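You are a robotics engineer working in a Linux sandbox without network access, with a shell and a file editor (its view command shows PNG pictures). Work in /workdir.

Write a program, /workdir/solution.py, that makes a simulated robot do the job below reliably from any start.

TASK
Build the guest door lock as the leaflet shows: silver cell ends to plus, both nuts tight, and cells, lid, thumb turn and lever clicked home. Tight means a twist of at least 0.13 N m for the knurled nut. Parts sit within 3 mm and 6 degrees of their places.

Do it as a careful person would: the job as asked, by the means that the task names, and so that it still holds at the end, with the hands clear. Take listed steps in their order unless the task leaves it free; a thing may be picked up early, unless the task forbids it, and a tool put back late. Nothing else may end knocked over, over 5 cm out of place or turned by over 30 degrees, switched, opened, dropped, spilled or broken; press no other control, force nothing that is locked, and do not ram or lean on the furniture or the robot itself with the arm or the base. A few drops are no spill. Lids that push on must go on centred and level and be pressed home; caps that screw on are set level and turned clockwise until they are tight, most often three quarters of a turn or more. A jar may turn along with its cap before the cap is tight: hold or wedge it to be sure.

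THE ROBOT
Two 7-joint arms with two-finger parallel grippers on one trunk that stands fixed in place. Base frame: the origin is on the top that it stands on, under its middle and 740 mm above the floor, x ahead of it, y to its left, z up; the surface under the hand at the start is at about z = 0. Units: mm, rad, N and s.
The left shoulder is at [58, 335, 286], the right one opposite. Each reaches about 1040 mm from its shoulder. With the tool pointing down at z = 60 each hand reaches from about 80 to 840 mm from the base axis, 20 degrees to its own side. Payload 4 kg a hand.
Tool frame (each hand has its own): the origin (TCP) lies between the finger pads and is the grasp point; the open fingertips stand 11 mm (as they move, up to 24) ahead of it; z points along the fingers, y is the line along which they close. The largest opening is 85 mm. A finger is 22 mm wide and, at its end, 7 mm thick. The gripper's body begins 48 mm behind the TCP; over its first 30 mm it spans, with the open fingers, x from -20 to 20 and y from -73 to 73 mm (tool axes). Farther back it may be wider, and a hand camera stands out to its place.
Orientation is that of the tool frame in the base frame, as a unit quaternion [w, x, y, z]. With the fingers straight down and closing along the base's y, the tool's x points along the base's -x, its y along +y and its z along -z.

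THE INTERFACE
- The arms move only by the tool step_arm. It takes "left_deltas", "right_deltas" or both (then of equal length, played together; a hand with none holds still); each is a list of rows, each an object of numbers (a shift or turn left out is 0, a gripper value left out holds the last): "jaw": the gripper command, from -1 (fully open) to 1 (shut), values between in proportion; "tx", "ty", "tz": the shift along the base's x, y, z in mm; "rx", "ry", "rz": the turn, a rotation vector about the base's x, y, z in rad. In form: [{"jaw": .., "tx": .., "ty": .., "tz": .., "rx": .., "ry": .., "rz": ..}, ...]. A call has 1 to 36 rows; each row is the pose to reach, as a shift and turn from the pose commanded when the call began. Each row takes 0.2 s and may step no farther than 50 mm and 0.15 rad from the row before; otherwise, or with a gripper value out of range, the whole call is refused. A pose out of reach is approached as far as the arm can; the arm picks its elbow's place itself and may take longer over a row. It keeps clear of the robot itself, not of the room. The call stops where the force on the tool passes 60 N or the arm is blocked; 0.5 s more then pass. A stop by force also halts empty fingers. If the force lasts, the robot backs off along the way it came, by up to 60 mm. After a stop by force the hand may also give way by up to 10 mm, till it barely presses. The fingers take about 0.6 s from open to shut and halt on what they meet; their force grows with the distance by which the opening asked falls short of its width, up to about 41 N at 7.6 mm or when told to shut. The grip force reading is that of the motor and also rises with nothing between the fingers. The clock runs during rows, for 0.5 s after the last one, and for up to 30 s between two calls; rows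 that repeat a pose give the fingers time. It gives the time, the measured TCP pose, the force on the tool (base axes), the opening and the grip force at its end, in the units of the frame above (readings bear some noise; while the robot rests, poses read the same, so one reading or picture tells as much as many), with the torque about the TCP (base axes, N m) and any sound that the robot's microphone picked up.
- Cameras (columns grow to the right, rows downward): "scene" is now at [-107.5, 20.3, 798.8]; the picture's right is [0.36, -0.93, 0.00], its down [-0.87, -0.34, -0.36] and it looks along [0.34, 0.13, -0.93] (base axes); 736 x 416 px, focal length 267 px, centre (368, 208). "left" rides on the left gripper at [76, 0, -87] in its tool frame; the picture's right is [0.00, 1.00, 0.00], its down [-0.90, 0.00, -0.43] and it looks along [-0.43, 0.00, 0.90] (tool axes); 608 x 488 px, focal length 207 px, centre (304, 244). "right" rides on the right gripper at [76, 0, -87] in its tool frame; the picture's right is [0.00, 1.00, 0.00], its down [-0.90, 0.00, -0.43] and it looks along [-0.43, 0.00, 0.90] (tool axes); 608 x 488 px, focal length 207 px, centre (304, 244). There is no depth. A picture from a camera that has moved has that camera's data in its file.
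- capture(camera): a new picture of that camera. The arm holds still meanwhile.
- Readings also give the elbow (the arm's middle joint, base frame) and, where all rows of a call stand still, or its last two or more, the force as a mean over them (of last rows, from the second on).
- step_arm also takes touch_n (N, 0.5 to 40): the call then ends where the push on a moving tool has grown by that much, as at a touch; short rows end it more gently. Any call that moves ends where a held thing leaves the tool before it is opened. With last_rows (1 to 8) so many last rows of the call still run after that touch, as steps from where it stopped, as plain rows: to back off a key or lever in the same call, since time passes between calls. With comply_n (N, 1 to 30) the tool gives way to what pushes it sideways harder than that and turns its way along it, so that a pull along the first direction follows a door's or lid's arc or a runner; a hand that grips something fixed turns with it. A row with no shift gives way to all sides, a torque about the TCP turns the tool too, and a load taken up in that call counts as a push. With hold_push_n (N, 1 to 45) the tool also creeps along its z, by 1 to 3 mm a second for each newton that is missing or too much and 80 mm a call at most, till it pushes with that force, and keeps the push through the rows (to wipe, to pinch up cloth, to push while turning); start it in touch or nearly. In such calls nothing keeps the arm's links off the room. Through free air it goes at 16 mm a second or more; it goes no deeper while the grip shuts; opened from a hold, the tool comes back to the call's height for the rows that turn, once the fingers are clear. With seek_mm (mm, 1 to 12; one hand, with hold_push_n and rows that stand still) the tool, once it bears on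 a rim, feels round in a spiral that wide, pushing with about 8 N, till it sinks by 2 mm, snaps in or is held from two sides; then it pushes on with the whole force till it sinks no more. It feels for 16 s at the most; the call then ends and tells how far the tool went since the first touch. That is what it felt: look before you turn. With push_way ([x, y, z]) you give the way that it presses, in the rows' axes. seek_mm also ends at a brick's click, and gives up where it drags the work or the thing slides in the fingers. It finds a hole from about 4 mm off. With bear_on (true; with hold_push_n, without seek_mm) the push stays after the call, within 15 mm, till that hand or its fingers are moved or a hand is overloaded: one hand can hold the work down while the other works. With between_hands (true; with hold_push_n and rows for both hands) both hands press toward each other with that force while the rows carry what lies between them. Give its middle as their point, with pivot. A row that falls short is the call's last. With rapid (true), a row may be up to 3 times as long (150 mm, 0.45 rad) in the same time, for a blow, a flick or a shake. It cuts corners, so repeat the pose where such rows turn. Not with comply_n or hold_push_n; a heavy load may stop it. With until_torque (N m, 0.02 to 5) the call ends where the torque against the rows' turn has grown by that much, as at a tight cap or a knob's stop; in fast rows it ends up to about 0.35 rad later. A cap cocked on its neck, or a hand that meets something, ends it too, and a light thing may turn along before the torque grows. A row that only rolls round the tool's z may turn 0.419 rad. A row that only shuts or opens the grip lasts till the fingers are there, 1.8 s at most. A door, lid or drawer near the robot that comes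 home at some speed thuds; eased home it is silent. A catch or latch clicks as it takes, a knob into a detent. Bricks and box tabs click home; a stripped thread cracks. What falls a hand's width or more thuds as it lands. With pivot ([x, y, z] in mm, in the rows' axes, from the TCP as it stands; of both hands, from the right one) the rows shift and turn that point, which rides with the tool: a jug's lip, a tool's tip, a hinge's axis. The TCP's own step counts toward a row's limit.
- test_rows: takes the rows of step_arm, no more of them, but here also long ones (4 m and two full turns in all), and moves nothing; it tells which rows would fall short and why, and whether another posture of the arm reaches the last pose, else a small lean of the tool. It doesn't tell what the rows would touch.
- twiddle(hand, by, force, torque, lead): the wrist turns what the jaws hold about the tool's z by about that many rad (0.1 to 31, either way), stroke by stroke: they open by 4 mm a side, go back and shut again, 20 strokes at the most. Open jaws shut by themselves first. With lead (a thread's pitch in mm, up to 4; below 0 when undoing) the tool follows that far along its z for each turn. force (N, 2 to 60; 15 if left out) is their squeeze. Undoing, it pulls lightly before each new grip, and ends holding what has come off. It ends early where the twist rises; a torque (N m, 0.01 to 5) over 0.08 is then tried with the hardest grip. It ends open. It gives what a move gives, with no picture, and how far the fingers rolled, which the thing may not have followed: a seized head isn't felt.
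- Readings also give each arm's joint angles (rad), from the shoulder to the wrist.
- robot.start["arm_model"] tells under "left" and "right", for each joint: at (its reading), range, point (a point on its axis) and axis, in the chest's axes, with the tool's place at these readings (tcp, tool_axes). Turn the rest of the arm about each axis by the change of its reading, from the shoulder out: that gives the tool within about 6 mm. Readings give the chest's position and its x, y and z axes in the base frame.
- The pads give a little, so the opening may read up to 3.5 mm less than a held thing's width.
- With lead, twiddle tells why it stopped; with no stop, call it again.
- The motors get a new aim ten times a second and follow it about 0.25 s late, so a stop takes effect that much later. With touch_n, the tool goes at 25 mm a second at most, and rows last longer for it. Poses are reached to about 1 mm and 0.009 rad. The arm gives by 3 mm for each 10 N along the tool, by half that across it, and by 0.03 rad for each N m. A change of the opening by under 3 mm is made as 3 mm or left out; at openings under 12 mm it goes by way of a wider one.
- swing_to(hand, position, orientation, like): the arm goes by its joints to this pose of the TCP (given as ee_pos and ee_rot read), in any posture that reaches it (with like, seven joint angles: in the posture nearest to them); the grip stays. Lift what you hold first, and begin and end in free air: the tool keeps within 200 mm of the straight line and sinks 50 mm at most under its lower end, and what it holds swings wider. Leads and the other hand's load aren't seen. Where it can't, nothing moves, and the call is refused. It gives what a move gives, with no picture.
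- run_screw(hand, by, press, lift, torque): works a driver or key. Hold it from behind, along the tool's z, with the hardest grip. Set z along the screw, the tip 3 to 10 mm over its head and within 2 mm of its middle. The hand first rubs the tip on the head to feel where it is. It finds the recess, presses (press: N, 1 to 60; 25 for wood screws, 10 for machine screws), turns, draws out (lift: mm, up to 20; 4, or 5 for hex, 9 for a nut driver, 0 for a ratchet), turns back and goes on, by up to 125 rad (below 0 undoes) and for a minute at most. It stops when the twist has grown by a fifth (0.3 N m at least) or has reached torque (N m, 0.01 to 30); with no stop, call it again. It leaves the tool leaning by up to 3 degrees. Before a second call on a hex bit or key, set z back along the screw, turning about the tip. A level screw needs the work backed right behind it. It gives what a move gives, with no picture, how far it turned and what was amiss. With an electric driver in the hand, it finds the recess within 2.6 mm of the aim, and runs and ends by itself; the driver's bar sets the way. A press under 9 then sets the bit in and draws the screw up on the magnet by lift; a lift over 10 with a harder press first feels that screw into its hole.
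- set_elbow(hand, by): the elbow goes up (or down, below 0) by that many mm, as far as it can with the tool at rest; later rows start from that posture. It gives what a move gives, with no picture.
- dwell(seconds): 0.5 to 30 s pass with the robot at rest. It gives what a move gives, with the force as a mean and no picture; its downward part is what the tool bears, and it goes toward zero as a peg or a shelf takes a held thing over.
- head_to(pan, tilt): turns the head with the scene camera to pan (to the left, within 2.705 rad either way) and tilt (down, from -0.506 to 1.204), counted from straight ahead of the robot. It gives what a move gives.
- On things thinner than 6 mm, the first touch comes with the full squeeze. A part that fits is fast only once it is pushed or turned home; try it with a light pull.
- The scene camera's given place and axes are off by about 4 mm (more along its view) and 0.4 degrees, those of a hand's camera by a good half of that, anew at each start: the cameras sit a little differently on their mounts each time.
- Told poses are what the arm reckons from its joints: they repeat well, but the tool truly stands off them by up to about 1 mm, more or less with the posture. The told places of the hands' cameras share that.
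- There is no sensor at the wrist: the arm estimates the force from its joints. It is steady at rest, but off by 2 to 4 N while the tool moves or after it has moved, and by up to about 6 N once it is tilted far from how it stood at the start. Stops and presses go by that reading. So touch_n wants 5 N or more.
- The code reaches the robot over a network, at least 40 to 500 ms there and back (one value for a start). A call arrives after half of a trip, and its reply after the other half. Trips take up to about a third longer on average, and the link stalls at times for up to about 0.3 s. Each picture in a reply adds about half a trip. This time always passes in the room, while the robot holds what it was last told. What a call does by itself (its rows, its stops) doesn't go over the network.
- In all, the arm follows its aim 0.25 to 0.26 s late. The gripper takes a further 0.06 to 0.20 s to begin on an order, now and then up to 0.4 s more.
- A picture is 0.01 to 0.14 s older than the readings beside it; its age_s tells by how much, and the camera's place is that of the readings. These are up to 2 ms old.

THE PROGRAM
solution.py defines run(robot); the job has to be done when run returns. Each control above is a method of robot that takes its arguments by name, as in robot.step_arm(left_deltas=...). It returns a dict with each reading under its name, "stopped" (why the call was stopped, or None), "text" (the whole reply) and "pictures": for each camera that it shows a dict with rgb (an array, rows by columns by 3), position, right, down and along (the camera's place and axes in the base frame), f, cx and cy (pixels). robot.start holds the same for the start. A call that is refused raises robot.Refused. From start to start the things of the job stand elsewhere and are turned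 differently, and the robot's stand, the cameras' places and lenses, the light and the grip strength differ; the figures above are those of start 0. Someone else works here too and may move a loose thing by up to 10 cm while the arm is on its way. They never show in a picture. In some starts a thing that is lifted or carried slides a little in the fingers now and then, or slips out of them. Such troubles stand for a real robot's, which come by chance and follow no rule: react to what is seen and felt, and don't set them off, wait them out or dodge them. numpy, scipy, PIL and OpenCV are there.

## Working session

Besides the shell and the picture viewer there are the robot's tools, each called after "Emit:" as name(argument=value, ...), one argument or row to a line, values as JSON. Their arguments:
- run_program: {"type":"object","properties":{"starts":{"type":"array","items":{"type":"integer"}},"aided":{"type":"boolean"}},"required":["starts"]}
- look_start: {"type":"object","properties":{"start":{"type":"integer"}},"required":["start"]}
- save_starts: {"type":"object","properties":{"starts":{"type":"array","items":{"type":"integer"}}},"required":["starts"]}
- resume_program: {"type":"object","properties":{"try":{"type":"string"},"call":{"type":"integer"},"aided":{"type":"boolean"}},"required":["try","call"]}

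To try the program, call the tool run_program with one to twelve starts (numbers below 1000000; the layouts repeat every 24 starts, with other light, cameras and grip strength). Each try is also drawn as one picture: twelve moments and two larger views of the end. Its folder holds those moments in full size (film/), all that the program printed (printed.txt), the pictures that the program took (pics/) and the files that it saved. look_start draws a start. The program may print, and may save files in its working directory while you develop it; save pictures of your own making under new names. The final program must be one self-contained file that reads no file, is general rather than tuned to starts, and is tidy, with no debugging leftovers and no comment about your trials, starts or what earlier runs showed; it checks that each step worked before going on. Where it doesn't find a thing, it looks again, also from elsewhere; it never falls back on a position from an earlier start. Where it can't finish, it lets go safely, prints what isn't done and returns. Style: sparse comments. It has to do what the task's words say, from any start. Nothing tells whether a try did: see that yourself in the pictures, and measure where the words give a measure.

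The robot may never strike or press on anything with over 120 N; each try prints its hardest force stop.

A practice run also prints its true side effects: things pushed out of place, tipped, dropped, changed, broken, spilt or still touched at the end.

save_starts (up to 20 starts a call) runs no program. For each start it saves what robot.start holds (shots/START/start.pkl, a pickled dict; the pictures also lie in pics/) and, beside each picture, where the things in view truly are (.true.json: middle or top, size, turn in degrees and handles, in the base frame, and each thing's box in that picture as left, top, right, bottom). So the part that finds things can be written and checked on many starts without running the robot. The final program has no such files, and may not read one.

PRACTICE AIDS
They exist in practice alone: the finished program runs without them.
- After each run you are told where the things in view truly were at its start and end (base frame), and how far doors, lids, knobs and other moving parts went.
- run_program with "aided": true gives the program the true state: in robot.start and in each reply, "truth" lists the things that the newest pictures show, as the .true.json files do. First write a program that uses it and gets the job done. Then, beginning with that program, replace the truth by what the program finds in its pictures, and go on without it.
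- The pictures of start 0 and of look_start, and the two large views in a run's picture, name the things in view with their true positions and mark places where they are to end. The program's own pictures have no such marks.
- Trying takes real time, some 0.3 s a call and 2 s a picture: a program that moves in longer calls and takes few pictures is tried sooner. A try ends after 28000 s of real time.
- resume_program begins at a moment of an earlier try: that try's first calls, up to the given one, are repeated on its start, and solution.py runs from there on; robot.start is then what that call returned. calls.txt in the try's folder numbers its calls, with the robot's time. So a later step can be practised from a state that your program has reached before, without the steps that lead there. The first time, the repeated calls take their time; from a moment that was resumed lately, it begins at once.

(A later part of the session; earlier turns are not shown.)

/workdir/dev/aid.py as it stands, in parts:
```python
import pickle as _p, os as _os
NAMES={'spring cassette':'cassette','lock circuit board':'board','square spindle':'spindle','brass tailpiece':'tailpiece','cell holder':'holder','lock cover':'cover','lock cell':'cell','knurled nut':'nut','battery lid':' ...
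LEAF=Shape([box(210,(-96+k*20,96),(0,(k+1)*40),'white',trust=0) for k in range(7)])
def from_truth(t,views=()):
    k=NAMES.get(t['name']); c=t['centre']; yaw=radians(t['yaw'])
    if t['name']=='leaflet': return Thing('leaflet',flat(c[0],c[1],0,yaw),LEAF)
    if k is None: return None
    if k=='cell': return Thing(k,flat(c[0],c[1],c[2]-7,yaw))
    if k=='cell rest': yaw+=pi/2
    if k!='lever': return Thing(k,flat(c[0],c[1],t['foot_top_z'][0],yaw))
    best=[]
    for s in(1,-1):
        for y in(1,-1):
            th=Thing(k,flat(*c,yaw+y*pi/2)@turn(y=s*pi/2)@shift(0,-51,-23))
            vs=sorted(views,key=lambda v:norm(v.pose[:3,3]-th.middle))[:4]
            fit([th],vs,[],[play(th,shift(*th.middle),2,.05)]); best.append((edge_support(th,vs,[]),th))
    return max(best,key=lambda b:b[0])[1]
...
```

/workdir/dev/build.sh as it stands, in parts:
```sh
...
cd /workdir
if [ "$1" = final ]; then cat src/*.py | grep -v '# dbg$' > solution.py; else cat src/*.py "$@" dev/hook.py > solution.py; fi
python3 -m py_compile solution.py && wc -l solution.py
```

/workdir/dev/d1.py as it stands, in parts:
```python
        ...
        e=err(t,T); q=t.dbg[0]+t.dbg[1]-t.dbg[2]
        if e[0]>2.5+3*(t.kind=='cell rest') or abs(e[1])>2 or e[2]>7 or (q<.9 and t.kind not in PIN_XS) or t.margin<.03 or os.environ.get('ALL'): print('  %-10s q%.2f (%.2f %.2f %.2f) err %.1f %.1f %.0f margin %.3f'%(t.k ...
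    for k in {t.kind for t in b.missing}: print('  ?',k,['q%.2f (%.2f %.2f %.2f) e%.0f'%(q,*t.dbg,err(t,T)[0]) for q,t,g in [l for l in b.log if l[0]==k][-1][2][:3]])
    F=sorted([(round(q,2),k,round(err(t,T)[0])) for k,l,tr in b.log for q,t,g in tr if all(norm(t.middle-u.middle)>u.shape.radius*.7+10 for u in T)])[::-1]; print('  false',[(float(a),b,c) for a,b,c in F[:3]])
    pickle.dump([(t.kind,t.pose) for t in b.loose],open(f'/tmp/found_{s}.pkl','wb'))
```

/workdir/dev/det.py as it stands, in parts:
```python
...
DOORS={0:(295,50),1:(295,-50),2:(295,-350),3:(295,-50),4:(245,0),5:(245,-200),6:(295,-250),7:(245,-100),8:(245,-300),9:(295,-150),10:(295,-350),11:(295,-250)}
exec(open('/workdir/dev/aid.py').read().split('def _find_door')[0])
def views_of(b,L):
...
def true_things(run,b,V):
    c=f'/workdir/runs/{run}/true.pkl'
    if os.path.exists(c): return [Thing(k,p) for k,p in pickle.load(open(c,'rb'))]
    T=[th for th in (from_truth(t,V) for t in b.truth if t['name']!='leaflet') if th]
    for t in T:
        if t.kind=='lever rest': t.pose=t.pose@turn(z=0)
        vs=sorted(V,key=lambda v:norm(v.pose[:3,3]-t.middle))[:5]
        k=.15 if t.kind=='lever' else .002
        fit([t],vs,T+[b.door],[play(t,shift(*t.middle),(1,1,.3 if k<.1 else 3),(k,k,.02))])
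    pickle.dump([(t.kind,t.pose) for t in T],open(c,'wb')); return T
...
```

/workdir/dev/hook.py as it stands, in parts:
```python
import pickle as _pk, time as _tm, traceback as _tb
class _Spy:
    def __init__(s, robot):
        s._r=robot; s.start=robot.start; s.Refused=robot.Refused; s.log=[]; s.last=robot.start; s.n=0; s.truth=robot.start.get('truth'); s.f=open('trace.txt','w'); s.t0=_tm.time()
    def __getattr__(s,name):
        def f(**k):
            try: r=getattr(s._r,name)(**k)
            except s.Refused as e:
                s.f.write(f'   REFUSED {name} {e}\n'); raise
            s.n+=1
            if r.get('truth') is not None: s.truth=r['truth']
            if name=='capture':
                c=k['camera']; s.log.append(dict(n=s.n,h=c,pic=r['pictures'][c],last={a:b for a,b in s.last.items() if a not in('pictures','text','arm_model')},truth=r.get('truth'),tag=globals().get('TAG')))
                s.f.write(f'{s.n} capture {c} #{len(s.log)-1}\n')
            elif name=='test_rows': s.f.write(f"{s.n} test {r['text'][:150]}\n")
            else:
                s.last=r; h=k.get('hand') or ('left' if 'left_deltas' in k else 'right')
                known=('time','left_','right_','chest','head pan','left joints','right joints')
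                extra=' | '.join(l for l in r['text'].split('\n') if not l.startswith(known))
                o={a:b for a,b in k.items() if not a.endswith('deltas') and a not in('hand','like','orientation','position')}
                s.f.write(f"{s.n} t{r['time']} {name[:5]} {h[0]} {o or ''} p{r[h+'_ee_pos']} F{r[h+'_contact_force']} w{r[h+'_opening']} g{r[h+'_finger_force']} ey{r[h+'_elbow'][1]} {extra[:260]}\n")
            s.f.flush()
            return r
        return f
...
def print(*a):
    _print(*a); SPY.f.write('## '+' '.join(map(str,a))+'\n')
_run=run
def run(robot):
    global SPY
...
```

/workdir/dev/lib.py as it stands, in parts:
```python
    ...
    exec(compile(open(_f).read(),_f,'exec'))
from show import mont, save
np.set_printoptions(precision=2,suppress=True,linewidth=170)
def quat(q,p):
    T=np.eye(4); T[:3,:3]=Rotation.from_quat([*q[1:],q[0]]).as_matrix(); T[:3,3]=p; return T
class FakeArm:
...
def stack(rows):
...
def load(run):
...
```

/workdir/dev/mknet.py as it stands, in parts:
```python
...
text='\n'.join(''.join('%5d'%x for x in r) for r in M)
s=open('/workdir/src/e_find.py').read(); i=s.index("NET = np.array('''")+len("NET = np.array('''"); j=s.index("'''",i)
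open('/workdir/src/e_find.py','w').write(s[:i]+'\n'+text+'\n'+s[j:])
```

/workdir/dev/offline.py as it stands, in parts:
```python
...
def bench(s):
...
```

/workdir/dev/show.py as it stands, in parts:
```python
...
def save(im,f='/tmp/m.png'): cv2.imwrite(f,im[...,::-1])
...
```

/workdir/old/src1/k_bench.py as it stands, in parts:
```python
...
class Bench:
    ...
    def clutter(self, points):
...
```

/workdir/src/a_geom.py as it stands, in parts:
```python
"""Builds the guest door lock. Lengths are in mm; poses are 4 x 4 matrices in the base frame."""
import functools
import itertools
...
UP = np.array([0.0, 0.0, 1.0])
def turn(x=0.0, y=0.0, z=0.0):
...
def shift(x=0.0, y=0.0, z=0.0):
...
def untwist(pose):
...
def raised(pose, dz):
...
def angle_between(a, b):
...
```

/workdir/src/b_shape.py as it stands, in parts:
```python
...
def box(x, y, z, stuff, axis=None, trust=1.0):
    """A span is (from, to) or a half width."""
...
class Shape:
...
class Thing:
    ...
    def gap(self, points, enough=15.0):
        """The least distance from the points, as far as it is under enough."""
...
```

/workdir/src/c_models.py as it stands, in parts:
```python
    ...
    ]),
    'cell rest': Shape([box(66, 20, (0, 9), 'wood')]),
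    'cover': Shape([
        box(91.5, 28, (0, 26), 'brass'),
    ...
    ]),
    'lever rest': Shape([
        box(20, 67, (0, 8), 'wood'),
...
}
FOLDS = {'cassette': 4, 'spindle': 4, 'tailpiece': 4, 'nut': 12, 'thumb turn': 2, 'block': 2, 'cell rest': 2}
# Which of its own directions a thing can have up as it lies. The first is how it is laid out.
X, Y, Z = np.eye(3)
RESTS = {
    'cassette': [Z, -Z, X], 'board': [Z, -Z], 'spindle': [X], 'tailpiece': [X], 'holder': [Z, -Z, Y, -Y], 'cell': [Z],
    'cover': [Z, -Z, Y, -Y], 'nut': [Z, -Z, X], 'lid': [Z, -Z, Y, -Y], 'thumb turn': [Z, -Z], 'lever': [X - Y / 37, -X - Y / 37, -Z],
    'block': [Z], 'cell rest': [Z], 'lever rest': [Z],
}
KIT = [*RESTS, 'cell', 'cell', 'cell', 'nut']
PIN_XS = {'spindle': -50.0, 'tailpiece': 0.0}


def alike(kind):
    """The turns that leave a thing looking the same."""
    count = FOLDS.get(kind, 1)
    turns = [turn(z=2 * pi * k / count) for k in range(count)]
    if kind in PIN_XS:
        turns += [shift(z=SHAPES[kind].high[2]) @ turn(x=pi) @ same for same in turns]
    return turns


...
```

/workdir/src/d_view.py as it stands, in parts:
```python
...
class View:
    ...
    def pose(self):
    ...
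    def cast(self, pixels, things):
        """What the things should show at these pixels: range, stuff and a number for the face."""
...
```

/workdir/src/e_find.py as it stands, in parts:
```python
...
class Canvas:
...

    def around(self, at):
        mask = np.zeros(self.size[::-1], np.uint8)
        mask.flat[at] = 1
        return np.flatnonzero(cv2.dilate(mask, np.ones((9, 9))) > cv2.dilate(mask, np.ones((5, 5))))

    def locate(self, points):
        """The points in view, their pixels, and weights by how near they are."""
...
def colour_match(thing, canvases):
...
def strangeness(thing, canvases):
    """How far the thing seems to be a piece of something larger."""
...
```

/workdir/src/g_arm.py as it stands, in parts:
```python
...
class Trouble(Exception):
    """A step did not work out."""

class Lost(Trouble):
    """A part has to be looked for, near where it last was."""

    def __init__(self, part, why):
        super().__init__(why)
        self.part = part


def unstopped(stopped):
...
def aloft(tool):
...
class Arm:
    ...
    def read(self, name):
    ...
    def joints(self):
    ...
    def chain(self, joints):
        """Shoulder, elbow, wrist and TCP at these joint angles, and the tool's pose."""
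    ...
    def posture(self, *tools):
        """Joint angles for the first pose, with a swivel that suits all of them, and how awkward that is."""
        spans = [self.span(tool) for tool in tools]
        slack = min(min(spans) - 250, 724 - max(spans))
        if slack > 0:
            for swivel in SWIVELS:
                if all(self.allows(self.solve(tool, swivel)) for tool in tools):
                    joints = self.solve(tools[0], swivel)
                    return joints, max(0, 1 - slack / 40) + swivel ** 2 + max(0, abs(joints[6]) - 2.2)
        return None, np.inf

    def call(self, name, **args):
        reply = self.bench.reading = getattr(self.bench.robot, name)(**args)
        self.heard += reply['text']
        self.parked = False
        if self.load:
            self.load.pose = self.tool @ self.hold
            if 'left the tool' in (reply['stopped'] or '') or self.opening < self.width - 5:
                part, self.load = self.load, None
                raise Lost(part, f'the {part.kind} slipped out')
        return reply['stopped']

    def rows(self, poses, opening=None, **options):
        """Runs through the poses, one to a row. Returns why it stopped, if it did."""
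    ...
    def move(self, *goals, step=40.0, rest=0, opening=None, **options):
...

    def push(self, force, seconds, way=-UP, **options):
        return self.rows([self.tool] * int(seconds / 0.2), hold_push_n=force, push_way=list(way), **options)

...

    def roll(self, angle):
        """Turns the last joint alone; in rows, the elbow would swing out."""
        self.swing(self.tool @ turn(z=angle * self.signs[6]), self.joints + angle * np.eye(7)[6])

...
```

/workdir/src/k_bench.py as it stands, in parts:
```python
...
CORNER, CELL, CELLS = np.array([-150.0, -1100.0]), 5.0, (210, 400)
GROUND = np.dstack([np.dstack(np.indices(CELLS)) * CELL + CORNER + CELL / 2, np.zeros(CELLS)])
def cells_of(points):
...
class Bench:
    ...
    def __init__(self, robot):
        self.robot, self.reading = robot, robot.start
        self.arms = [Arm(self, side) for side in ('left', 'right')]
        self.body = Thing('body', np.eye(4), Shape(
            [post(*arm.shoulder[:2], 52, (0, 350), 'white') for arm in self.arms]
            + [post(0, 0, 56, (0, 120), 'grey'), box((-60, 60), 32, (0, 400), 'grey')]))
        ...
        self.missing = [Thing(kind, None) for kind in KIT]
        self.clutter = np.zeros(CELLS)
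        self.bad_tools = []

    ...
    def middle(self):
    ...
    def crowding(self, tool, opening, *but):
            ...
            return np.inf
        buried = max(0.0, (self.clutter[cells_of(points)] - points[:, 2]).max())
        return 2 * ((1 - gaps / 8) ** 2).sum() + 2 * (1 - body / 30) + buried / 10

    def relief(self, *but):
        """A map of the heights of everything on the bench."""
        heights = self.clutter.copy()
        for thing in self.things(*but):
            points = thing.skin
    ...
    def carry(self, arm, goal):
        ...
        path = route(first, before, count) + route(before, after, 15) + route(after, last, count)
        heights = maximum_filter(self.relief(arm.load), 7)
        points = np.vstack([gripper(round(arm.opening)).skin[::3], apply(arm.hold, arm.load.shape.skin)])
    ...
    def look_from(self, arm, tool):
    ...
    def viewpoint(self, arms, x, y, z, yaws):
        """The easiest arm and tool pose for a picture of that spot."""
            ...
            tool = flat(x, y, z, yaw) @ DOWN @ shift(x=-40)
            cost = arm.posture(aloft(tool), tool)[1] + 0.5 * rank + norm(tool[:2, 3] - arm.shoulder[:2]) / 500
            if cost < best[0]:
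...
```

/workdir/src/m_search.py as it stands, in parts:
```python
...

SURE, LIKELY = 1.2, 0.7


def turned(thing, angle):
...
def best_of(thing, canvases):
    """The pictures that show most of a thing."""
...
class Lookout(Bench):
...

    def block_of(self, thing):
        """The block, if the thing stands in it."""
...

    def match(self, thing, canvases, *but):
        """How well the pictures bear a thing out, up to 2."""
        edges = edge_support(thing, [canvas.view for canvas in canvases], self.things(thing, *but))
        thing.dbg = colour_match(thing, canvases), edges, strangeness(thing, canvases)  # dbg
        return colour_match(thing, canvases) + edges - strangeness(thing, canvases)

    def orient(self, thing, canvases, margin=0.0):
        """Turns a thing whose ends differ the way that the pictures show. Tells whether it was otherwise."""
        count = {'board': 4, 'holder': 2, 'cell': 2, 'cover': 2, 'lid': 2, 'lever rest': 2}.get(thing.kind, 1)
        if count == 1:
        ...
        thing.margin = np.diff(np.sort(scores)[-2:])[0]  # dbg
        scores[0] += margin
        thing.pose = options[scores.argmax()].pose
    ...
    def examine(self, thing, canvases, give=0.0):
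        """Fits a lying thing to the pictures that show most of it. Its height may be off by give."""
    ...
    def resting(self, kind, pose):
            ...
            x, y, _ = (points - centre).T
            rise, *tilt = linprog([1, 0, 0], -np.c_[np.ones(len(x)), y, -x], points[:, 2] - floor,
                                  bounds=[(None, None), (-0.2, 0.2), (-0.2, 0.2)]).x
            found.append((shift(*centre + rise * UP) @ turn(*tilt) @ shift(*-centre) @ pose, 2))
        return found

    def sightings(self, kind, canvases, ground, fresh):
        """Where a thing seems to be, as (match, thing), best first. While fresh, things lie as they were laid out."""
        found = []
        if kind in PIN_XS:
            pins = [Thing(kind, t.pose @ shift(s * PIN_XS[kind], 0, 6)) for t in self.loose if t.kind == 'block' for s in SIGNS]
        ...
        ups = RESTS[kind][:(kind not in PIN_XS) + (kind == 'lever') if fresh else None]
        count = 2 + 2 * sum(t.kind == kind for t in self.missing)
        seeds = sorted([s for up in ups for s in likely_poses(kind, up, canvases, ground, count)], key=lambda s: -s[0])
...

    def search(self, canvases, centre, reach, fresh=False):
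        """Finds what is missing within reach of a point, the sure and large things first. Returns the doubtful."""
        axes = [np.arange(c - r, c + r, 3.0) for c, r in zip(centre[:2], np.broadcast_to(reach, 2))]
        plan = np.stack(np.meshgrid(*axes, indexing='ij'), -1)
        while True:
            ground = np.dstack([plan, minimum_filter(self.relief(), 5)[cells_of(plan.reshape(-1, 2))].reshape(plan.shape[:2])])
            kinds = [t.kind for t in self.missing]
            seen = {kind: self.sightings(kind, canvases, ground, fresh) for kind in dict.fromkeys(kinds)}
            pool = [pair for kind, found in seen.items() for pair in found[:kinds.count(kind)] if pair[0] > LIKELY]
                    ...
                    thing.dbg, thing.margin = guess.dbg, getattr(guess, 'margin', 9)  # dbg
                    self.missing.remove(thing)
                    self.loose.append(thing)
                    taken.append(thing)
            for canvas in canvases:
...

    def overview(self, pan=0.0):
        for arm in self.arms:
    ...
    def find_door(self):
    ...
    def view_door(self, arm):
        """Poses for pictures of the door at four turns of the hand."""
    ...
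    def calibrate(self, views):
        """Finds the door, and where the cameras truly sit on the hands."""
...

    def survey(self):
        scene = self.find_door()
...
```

```bash
cd /workdir; python3 - <<'EOF'
s=open('src/c_models.py').read()
s=s.replace("    'cell rest': Shape([box(66, 20, (0, 9), 'wood')]),\n","")
i=s.index("    'lever rest': Shape(["); j=s.index("FOLDS =")
s=s[:i]+'''    'rest': Shape([box(66.5, 20, (0, 8.5), 'wood')]),
    'prop': Shape([box(6.5, 12, (0, 31.5), 'wood'), box((-109.5, -103.5), 3, (0, 11.5), 'steel')]),
}
'''+s[j:]
s=s.replace("'cell rest': 2}","'rest': 2}")
i=s.index("RESTS = {"); j=s.index("def alike")
s=s[:i]+'''RESTS = {
    'cassette': [Z, -Z, X], 'board': [Z, -Z], 'spindle': [X], 'tailpiece': [X], 'holder': [Z, -Z, Y, -Y],
    'cell': [Z], 'cover': [Z, -Z, Y, -Y], 'nut': [Z, -Z, X], 'lid': [Z, -Z, Y, -Y],
    'thumb turn': [Z, -Z, Y - 0.38 * Z], 'lever': [X - Y / 37, -X - Y / 37, -Z], 'block': [Z], 'rest': [Z], 'prop': [],
}
KIT = [*RESTS, 'cell', 'cell', 'cell', 'nut', 'rest']
PINS = ('spindle', 'tailpiece')
# Things that stand in or on another, and where.
STANDS = {'spindle': ('block', shift(-50, 0, 6)), 'tailpiece': ('block', shift(z=6)), 'prop': ('rest', shift(60, 0, 8.5))}


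'''+s[j:]
s=s.replace("if kind in PIN_XS:","if kind in PINS:")
open('src/c_models.py','w').write(s)

s=open('src/k_bench.py').read()
s=s.replace('''        buried = max(0.0, (self.clutter[cells_of(points)] - points[:, 2]).max())
        return 2 * ((1 - gaps / 8) ** 2).sum() + 2 * (1 - body / 30) + buried / 10
''','''        depth = self.clutter[cells_of(points)]
        buried = max(0.0, (2 * depth - points[:, 2]).max())
        return 2 * ((1 - gaps / 8) ** 2).sum() + 2 * (1 - body / 30) + depth.max() / 12 + buried / 4
''')
s=s.replace("heights = self.clutter.copy()","heights = 2 * self.clutter")
s=s.replace("        self.clutter = np.zeros(CELLS)\n","        self.clutter = np.zeros(CELLS)  # how deep a place lies within things that are not of the kit\n")
s=s.replace("heights = maximum_filter(self.relief(arm.load), 7)","heights = maximum_filter(self.relief(arm.load), 7).clip(28)")
s=s.replace("cost = arm.posture(aloft(tool), tool)[1] + 0.5 * rank + norm(tool[:2, 3] - arm.shoulder[:2]) / 500",
 "cost = arm.posture(aloft(tool), tool)[1] + 0.4 * rank + norm(tool[:2, 3] - arm.shoulder[:2]) / 500")
open('src/k_bench.py','w').write(s)

s=open('src/g_arm.py').read()
s=s.replace("return joints, max(0, 1 - slack / 40) + swivel ** 2 + max(0, abs(joints[6]) - 2.2)",
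"""strain = np.maximum(np.abs(joints[[2, 3, 6]]) - [0.4, 2.3, 2.2], 0) @ [1, 10, 1]
                    return joints, max(0, 1 - slack / 40) + swivel ** 2 + strain""")
s=s.replace('''        reply = self.bench.reading = getattr(self.bench.robot, name)(**args)
''','''        try:
            reply = self.bench.reading = getattr(self.bench.robot, name)(**args)
        except self.bench.robot.Refused as refusal:
            raise NoWay(str(refusal)) from None
''')
s=s.replace('''class Lost(Trouble):''','''class NoWay(Trouble):
    """The robot refused a move."""


class Lost(Trouble):''')
i=s.index("    def push(self"); j=s.index("    def roll(")
s=s[:i]+'''    def reach(self, goal, step):
        """Moves to a pose and takes out what it falls short by."""
        for _ in range(3):
            unstopped(self.move(goal, step=step))
            if norm((self.tool - goal)[:3, 3] * [1, 1, 0.25]) < 0.4:
                break

    def lower(self, tool, force):
        """Goes straight down until it pushes with that force. Tells how far over the pose it ends."""
        self.move(raised(self.tool, min(0, tool[2, 3] - self.tool[2, 3]) - force - 4), step=3, touch_n=force)
        return self.tool[2, 3] - tool[2, 3]

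    def seek(self):
        self.rows([self.tool] * 5, hold_push_n=10, seek_mm=4, push_way=[0, 0, -1])

    def swing(self, tool, joints, splits=2):
        quaternion = np.roll(Rotation.from_matrix(tool[:3, :3]).as_quat(), 1)
        try:
            unstopped(self.call('swing_to', hand=self.side, position=tool[:3, 3].tolist(),
                                orientation=quaternion.tolist(), like=joints.tolist()))
        except NoWay:
            if not splits:
                raise
            halfway = (self.joints + joints) / 2
            self.swing(aloft(self.chain(halfway)[1]), halfway, 0)
            self.swing(tool, joints, splits - 1)

'''+s[j:]
s=s.replace("self.joints + angle * np.eye(7)[6])","self.joints + angle * np.eye(7)[6], 0)")
open('src/g_arm.py','w').write(s)

s=open('src/m_search.py').read()
i=s.index("    def block_of("); j=s.index("    def match(")
s=s[:i]+'''    def base_of(self, thing):
        """What the thing stands in or on, if anything."""
        kind, place = STANDS.get(thing.kind, (None, None))
        return next((t for t in self.loose if t.kind == kind and abs(thing.pose[2, 2]) > 0.9
                     and t.gap(thing.skin) < 1), None)

    def riders(self, base):
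        return [t for t in self.loose if self.base_of(t) is base]

    def forget(self, thing):
        for gone in [t for t in self.loose if t is thing] + self.riders(thing):
            self.loose.remove(gone)
            self.missing.append(gone)

'''+s[j:]
s=s.replace('''        thing.dbg = colour_match(thing, canvases), edges, strangeness(thing, canvases)  # dbg
''','''        thing.dbg = colour_match(thing, canvases), edges, strangeness(thing, canvases)  # dbg
        if thing.kind in STANDS and abs(thing.pose[2, 2]) > 0.9:
            return 3 * edges
''')
s=s.replace("def orient(self, thing, canvases, margin=0.0):","def orient(self, thing, canvases):").replace(", 'lid': 2, 'lever rest': 2}",", 'lid': 2}").replace("scores[0] += margin","scores[0] += 0.003")
s=s.replace('''            rise, *tilt = linprog([1, 0, 0], -np.c_[np.ones(len(x)), y, -x], points[:, 2] - floor,
                                  bounds=[(None, None), (-0.2, 0.2), (-0.2, 0.2)]).x
            found.append((shift(*centre + rise * UP) @ turn(*tilt) @ shift(*-centre) @ pose, 2))
''','''            rise, *tilts = linprog([1, 2, 2, 2, 2], -np.c_[np.ones(len(x)), y, -x, -y, x], points[:, 2] - floor,
                                   bounds=[(None, None)] + [(0, 0.3)] * 4).x
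            tilt = turn(tilts[0] - tilts[2], tilts[1] - tilts[3])
            found.append((shift(*centre + rise * UP) @ tilt @ shift(*-centre) @ pose, 2))
''')
i=s.index("        found = []\n        if kind in PIN_XS:"); j=s.index("        count = 2 + 2 * sum(")
s=s[:i]+'''        base, place = STANDS.get(kind, (None, None))
        stands = [Thing(kind, t.pose @ same @ place) for t in self.loose if t.kind == base for same in alike(base)]
        found = [(self.match(t, best_of(t, canvases)), t) for t in stands]
        ups = RESTS[kind][:(kind not in PINS) + (kind == 'lever') if fresh else None]
'''+s[j:]
s=s.replace("    def search(self","""    def ground(self, centre, reach):
        \"\"\"A grid of points around a centre, on top of what is known to lie there.\"\"\"
        axes = [np.arange(c - r, c + r, 3.0) for c, r in zip(centre[:2], np.broadcast_to(reach, 2))]
        plan = np.stack(np.meshgrid(*axes, indexing='ij'), -1)
        heights = minimum_filter(self.relief(), 5) * (self.clutter == 0)
        return np.dstack([plan, heights[cells_of(plan.reshape(-1, 2))].reshape(plan.shape[:2])])

    def search(self""")
i=s.index("        axes = [np.arange(c - r, c + r, 3.0)",s.index("def search")); j=s.index("            seen = {kind:")
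s=s[:i]+'''        while True:
            ground, kinds = self.ground(centre, reach), [t.kind for t in self.missing]
'''+s[j:]
s=s.replace('''                    self.missing.remove(thing)
                    self.loose.append(thing)
''','''                    self.note(thing)
''')
s=s.replace('''    def match(self''','''    def note(self, thing):
        self.missing.remove(thing)
        self.loose.append(thing)
        near = norm(GROUND - thing.middle, axis=2) < thing.shape.radius + 20
        if self.clutter[near].max(initial=0) < thing.shape.radius + 15:
            self.clutter[near] = 0

    def match(self''')
s=s.replace('''    def overview(self''','''    def map_clutter(self, canvases):
        points = GROUND.reshape(-1, 3)
        odd, weights = np.zeros(len(points)), np.full(len(points), 0.05)
        for canvas in canvases:
            seen, at, weight = canvas.locate(points)
            odd[seen] += weight * (1 - canvas.explained[at])
            weights[seen] += weight
        self.clutter = CELL * distance_transform_edt((odd > 0.6 * weights).reshape(CELLS))

    def overview(self''')
i=s.index("    def survey(self):")
s=s[:i]+'''    def pictures(self, stops):
        """Pictures from these (arm, tool pose) pairs, as far as they can be reached."""
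        views, stops = [], [(arm, tool) for arm, tool in stops if arm]
        for arm, tool in sorted(stops, key=lambda s: (s[0].parked, s[0].sign, s[0].posture(aloft(s[1]), s[1])[0][6])):
            with contextlib.suppress(Trouble):
                views.append(self.look_from(arm, tool))
        return views

    def tour(self, spots, z):
        """Stops for pictures of spots, given from the door. The hand looks at the far ones from beyond them."""
        return [self.viewpoint(self.arms, *self.middle[:2] + (x, y), z, pi * (x > 0) + GLANCES) for x, y in spots]

    def survey(self):
        self.find_door()
        stops = self.tour(itertools.product((190, -120), (-460, -230, 230, 460)), 230)
        views = self.pictures(stops + [(arm, tool) for arm in self.arms for tool in self.view_door(arm)])
        self.calibrate(views)
        canvases = self.canvases(views)
        self.search(canvases, self.middle + (40, 0, 0), (350, 650), fresh=True)
        self.map_clutter(canvases)
        print('missing', [t.kind for t in self.missing], 'weak', [(t.kind, round(float(sum(t.dbg[:2]) - t.dbg[2]), 2)) for t in self.loose if sum(t.dbg[:2]) - t.dbg[2] < 0.9 and t.kind not in STANDS])  # dbg

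    def look_round(self, point):
        """Searches near a point, from two sides."""
        arms = [arm for arm in self.arms if not arm.parked]
        stops = []
        for yaw in (0, pi):
            stop = self.viewpoint(arms, *point[:2], 170, yaw + GLANCES)
            stops.append(stop if stop[0] else self.viewpoint(self.arms, *point[:2], 210, yaw + GLANCES))
        canvases = self.canvases(self.pictures(stops))
        if canvases:
            self.search(canvases, point, 170)

    def hunt(self, kind):
        """The loose things of a kind. Failing any, it looks where one was, then all over the bench."""
        known = lambda: [t for t in self.loose if t.kind == kind]
        leads = [t.middle for t in self.missing if t.kind == kind and t.pose is not None]
        for offset, z in ((0, 210), (60, 170), (-60, 170), (None, None)):
            for lead in leads:
                if not known():
                    note('look near', kind, lead)  # dbg
                    self.look_round(lead)
            if known() or z is None:
                break
            note('look all over', kind)  # dbg
            spots = itertools.product((170 + offset / 2, -140 + offset), np.linspace(-480, 480, 5) + offset)
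            canvases = self.canvases(self.pictures(self.tour(spots, z)))
            leads = [t.middle for _, t in self.search(canvases, self.middle, (450, 750)).get(kind, [])[:3]]
            self.map_clutter(canvases)
        if not known():
            raise Trouble(f'the {kind} is not to be found')
        return known()

    def confirm(self, part, view):
        """Fits a part to a close picture, and looks for neighbours that have gone. Tells whether all is as it was."""
        canvas, = self.canvases([view])
        gone = [t for t in self.loose if t is not part and canvas.lacks(t)]
        for thing in gone:
            note('gone', thing.kind, thing.middle)  # dbg
            self.forget(thing)
        base = self.base_of(part) or part
        first, riders = base.pose, self.riders(base)
        self.forget(base)
        canvas, = self.canvases([view])
        if gone:
            self.search([canvas], part.middle, 250)
            raise Lost(part, 'things were moved') if part in self.missing else Trouble('things were moved')
        match, others = self.examine(base, [canvas]), self.sightings(base.kind, [canvas], self.ground(base.middle, 130), False)
        note('  confirm', base.kind, round(float(match), 2), np.array(base.dbg), untwist(inv(first) @ base.pose)[[0, 1, 5]], [round(float(q), 2) for q, _ in others[:2]])  # dbg
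        if others and others[0][0] > max(match + 0.2, LIKELY + 0.1):
            match, base.pose = others[0][0], others[0][1].pose
        if match < LIKELY - 0.1:
            raise Lost(part, f'the {base.kind} is not where it was')
        self.note(base)
        for rider in riders:
            rider.pose = base.pose @ inv(first) @ rider.pose
            self.note(rider)
        if base is not part and self.match(part, [canvas]) < 0.4:
            raise Lost(part, f'the {part.kind} is not where it was')
        return norm((base.pose - first)[:3, 3]) < 5 and angle_between(base.pose, first) < 0.25
'''
s=s.replace("SURE, LIKELY = 1.2, 0.7\n","SURE, LIKELY = 1.2, 0.7\nGLANCES = np.array([0, 0.6, -0.6, 1.2, -1.2, 1.6, -1.6])\n").replace("note('","trace('")
open('src/m_search.py','w').write(s)

s=open('src/e_find.py').read()
s=s.replace('''    def around(self, at):''','''    def lacks(self, thing):
        """Whether there is plainly bare table where a known thing should be."""
        met = thing.cast(self.eye, self.rays, self.far + 0.1)[0]
        return len(met) > 40 and norm(thing.middle - self.eye) < 350 and self.looks[met, 0].mean() > 0.85

    def around(self, at):''')
open('src/e_find.py','w').write(s)
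s=open('src/a_geom.py').read()
s=s.replace("import functools","import contextlib\nimport functools")
open('src/a_geom.py','w').write(s)

s=open('dev/hook.py').read()
s=s.replace("_run=run\n","def trace(*a): SPY.f.write('## '+' '.join(map(str,a))+'\\n')\n_run=run\n")
s=s.replace("class _Spy:","Lookout.log=type('L',(),{'append':lambda s,x:0})()\nclass _Spy:")
open('dev/hook.py','w').write(s)
s=open('dev/lib.py').read()
s=s.replace("from show import mont, save\n","from show import mont, save\ntrace=print\nLookout.log=[]\n")
open('dev/lib.py','w').write(s)

s=open('dev/aid.py').read()
s=s.replace("'lever rest':'lever rest','cell rest':'cell rest'","'lever rest':'rest','cell rest':'rest'").replace("if k=='cell rest': yaw+=pi/2","if k=='rest': yaw+=pi/2")
open('dev/aid.py','w').write(s)
s=open('dev/det.py').read()
s=s.replace("return [Thing(k,p) for k,p in pickle.load(open(c,'rb'))]","return sum([[Thing('rest',p)] if k=='cell rest' else [Thing('rest',p@turn(z=pi/2)),Thing('prop',p@turn(z=pi/2)@STANDS['prop'][1])] if k=='lever rest' else [Thing(k,p)] for k,p in pickle.load(open(c,'rb'))],[])")
open('dev/det.py','w').write(s)
s=open('dev/d1.py').read()
s=s.replace("PIN_XS","STANDS").replace("'cell rest'","'rest'").replace("    pickle.dump([(t.kind","    print('  stands',[(t.kind[:4],round(3*float(t.dbg[1]),2)) for t in b.loose if t.kind in STANDS],[(l[0][:4],np.array([q for q,_,_ in l[2]])) for l in b.log if l[0] in('prop','spindle') and l[2]][-2:]); b.map_clutter(C); np.save(f'/tmp/clut_{s}.npy',b.clutter)\n    pickle.dump([(t.kind")
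open('dev/d1.py','w').write(s)
EOF
cd dev; export OMP_NUM_THREADS=1 OPENBLAS_NUM_THREADS=1; (python3 d1.py 48 49 50 51 52 53 24 25 26 27 30 > /tmp/a.txt 2>&1 & python3 d1.py 54 56 57 58 59 32 33 34 35 28 29 >/tmp/b.txt 2>&1; wait); cat /tmp/a.txt /tmp/b.txt | grep -v false | cut -c1-200
```

```text
== 48 25s missing [] rounds 19
  stands [('prop', 1.2), ('spin', 2.04), ('tail', 2.09)] [('spin', array([2.04, 0.17])), ('prop', array([1.2 , 0.44, 0.33, 0.25]))]
== 49 24s missing [] rounds 19
  stands [('prop', 1.31), ('spin', 1.85), ('tail', 1.89)] [('spin', array([1.85, 0.13])), ('prop', array([1.31, 0.57, 0.38, 0.34]))]
== 50 23s missing [] rounds 17
  stands [('prop', 1.24), ('spin', 1.97), ('tail', 2.13)] [('spin', array([1.97, 0.13])), ('prop', array([1.24, 0.41, 0.36, 0.28]))]
== 51 25s missing ['prop'] rounds 19
  lever      q1.29 (0.93 0.46 0.10) err 3.4 -6.4 17 margin 9.000
  ? prop ['q0.69 (0.20 0.23 0.06) e0', 'q0.49 (-0.38 0.16 0.10) e17', 'q0.33 (-0.30 0.11 0.05) e743']
  stands [('spin', 1.64), ('tail', 1.85)] [('prop', array([0.33, 0.23])), ('prop', array([0.69, 0.49, 0.33, 0.23]))]
== 52 41s missing ['nut'] rounds 31
  ? nut ['q0.64 (0.20 0.46 0.02) e0', 'q0.46 (0.51 0.38 0.43) e220', 'q0.18 (0.48 0.33 0.63) e661']
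  stands [('spin', 1.79), ('tail', 2.1), ('prop', 0.97)] [('prop', array([0.9 , 0.39, 0.36, 0.28])), ('prop', array([0.97, 0.39, 0.36, 0.29]))]
== 53 31s missing [] rounds 27
  cell       q1.08 (0.75 0.44 0.10) err 1.9 -0.4 28 margin 0.536
  nut        q0.79 (0.34 0.48 0.03) err 0.1 0.0 0 margin 9.000
  stands [('spin', 1.7), ('tail', 1.96), ('prop', 1.14)] [('prop', array([1.14, 0.3 ])), ('prop', array([1.14, 0.3 ]))]
== 24 23s missing ['nut'] rounds 19
  ? nut ['q0.61 (0.67 0.33 0.39) e119', 'q0.54 (0.69 0.26 0.41) e524', 'q0.38 (0.67 0.24 0.53) e332']
  stands [('prop', 1.37), ('spin', 2.18), ('tail', 1.84)] [('spin', array([2.18, 0.18])), ('prop', array([1.37, 0.33, 0.28, 0.21]))]
== 25 23s missing [] rounds 19
  stands [('prop', 1.25), ('spin', 1.82), ('tail', 1.69)] [('spin', array([1.82, 0.09])), ('prop', array([1.25, 0.37, 0.32, 0.27]))]
== 26 19s missing [] rounds 17
  stands [('prop', 1.38), ('spin', 2.21), ('tail', 2.04)] [('spin', array([2.21, 0.15])), ('prop', array([1.38, 0.43, 0.4 , 0.38]))]
== 27 30s missing [] rounds 25
  lever      q1.35 (0.79 0.58 0.03) err 4.7 0.2 19 margin 9.000
  stands [('spin', 2.05), ('tail', 1.99), ('prop', 1.09)] [('prop', array([1.13, 0.61, 0.6 , 0.38])), ('prop', array([1.09, 0.6 , 0.52, 0.38]))]
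== 30 33s missing [] rounds 28
  holder     q1.39 (0.94 0.45 0.00) err 0.5 -0.2 0 margin 0.009
  stands [('spin', 1.35), ('tail', 1.37), ('prop', 0.81)] [('prop', array([0.82, 0.36, 0.33, 0.19])), ('prop', array([0.81, 0.35, 0.33, 0.19]))]
== 54 30s missing [] rounds 23
  holder     q1.46 (0.95 0.51 0.00) err 0.7 0.2 0 margin 0.008
  stands [('spin', 1.97), ('tail', 1.87), ('prop', 1.39)] [('prop', array([1.3 , 0.47, 0.28, 0.23])), ('prop', array([1.39, 0.37, 0.28, 0.23]))]
== 56 20s missing [] rounds 18
  stands [('spin', 1.71), ('tail', 1.99), ('prop', 1.08)] [('prop', array([1.08, 0.43, 0.38, 0.19])), ('prop', array([1.08, 0.38, 0.28, 0.15]))]
== 57 23s missing [] rounds 20
  holder     q1.38 (0.87 0.51 0.00) err 0.5 0.1 0 margin 0.012
  stands [('spin', 2.08), ('tail', 2.08), ('prop', 1.17)] [('prop', array([1.17, 0.35, 0.24, 0.14])), ('prop', array([1.17, 0.35, 0.24, 0.14]))]
== 58 29s missing [] rounds 25
  lever      q1.23 (0.85 0.40 0.01) err 1.2 -0.1 7 margin 9.000
  stands [('spin', 1.81), ('tail', 1.74), ('prop', 0.77)] [('prop', array([0.72, 0.38, 0.25, 0.18])), ('prop', array([0.77, 0.38, 0.23, 0.18]))]
== 59 26s missing [] rounds 25
  stands [('spin', 1.87), ('tail', 1.86), ('prop', 0.96)] [('prop', array([0.96, 0.45, 0.24, 0.18])), ('prop', array([0.96, 0.45, 0.24, 0.18]))]
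== 32 22s missing [] rounds 22
  stands [('spin', 1.6), ('tail', 1.76), ('prop', 1.17)] [('prop', array([1.17, 0.29])), ('prop', array([1.17, 0.29]))]
== 33 21s missing [] rounds 17
  stands [('prop', 1.4), ('spin', 2.26), ('tail', 2.21)] [('spin', array([2.26, 0.26])), ('prop', array([1.4 , 0.44, 0.42, 0.28]))]
== 34 27s missing [] rounds 25
  lever      q1.18 (0.85 0.40 0.08) err 3.6 -4.8 7 margin 9.000
  stands [('spin', 2.15), ('tail', 2.1), ('prop', 1.05)] [('prop', array([0.31, 0.25])), ('prop', array([1.05, 0.43, 0.31, 0.25]))]
== 35 25s missing [] rounds 22
  holder     q1.55 (0.93 0.62 0.00) err 0.4 0.0 0 margin 0.029
  stands [('prop', 1.38), ('spin', 2.05), ('tail', 1.92)] [('spin', array([2.05, 0.16])), ('prop', array([1.38, 0.45]))]
== 28 29s missing [] rounds 27
  lever      q1.26 (0.85 0.55 0.14) err 0.5 -6.8 4 margin 9.000
  nut        q0.85 (0.30 0.57 0.01) err 0.3 0.1 0 margin 9.000
  stands [('spin', 1.56), ('tail', 1.56), ('prop', 0.81)] [('prop', array([0.41, 0.17])), ('prop', array([0.81, 0.41, 0.33, 0.17]))]
== 29 23s missing [] rounds 21
  nut        q0.83 (0.76 0.37 0.30) err 419.9 0.0 0 margin 9.000
  stands [('spin', 1.51), ('tail', 1.81), ('prop', 0.89)] [('prop', array([0.89, 0.32, 0.29, 0.26])), ('prop', array([0.89, 0.32, 0.29, 0.26]))]
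```

```bash
cd /workdir; ls; wc -l src/*.py; cat dev/build.sh; cat dev/hook.py
```

```text
__pycache__
dev
old
pics
runs
shots
solution.py
src
start0
   80 src/a_geom.py
  147 src/b_shape.py
   24 src/c2_grip.py
  101 src/c_models.py
  186 src/d_view.py
  163 src/e_find.py
  234 src/g_arm.py
  145 src/h_plan.py
  142 src/k_bench.py
  277 src/m_search.py
  194 src/p_job.py
 1693 total
#!/bin/bash
# build.sh [trial.py] -> dev build ; build.sh final -> clean build
cd /workdir
if [ "$1" = final ]; then cat src/*.py | grep -v '# dbg$' > solution.py; else cat src/*.py "$@" dev/hook.py > solution.py; fi
python3 -m py_compile solution.py && wc -l solution.py


import pickle as _pk, time as _tm, traceback as _tb
Lookout.log=type('L',(),{'append':lambda s,x:0})()
class _Spy:
    def __init__(s, robot):
        s._r=robot; s.start=robot.start; s.Refused=robot.Refused; s.log=[]; s.last=robot.start; s.n=0; s.truth=robot.start.get('truth'); s.f=open('trace.txt','w'); s.t0=_tm.time()
    def __getattr__(s,name):
        def f(**k):
            try: r=getattr(s._r,name)(**k)
            except s.Refused as e:
                s.f.write(f'   REFUSED {name} {e}\n'); raise
            s.n+=1
            if r.get('truth') is not None: s.truth=r['truth']
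            if name=='capture':
                c=k['camera']; s.log.append(dict(n=s.n,h=c,pic=r['pictures'][c],last={a:b for a,b in s.last.items() if a not in('pictures','text','arm_model')},truth=r.get('truth'),tag=globals().get('TAG')))
                s.f.write(f'{s.n} capture {c} #{len(s.log)-1}\n')
            elif name=='test_rows': s.f.write(f"{s.n} test {r['text'][:150]}\n")
            else:
                s.last=r; h=k.get('hand') or ('left' if 'left_deltas' in k else 'right')
                known=('time','left_','right_','chest','head pan','left joints','right joints')
                extra=' | '.join(l for l in r['text'].split('\n') if not l.startswith(known))
                o={a:b for a,b in k.items() if not a.endswith('deltas') and a not in('hand','like','orientation','position')}
                s.f.write(f"{s.n} t{r['time']} {name[:5]} {h[0]} {o or ''} p{r[h+'_ee_pos']} F{r[h+'_contact_force']} w{r[h+'_opening']} g{r[h+'_finger_force']} ey{r[h+'_elbow'][1]} {extra[:260]}\n")
            s.f.flush()
            return r
        return f
_print=print
def print(*a):
    _print(*a); SPY.f.write('## '+' '.join(map(str,a))+'\n')
def trace(*a): SPY.f.write('## '+' '.join(map(str,a))+'\n')
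_run=run
def run(robot):
    global SPY
    SPY=_Spy(robot); np.set_printoptions(precision=2,suppress=True,linewidth=170)
    try: globals().get('trial',_run)(SPY)
    finally:
        _pk.dump(dict(log=SPY.log,start=robot.start,extra=globals().get('EXTRA')),open('log.pkl','wb'))
        _print('real %.0f s, cpu %.0f s'%(_tm.time()-SPY.t0,_tm.process_time()))
```

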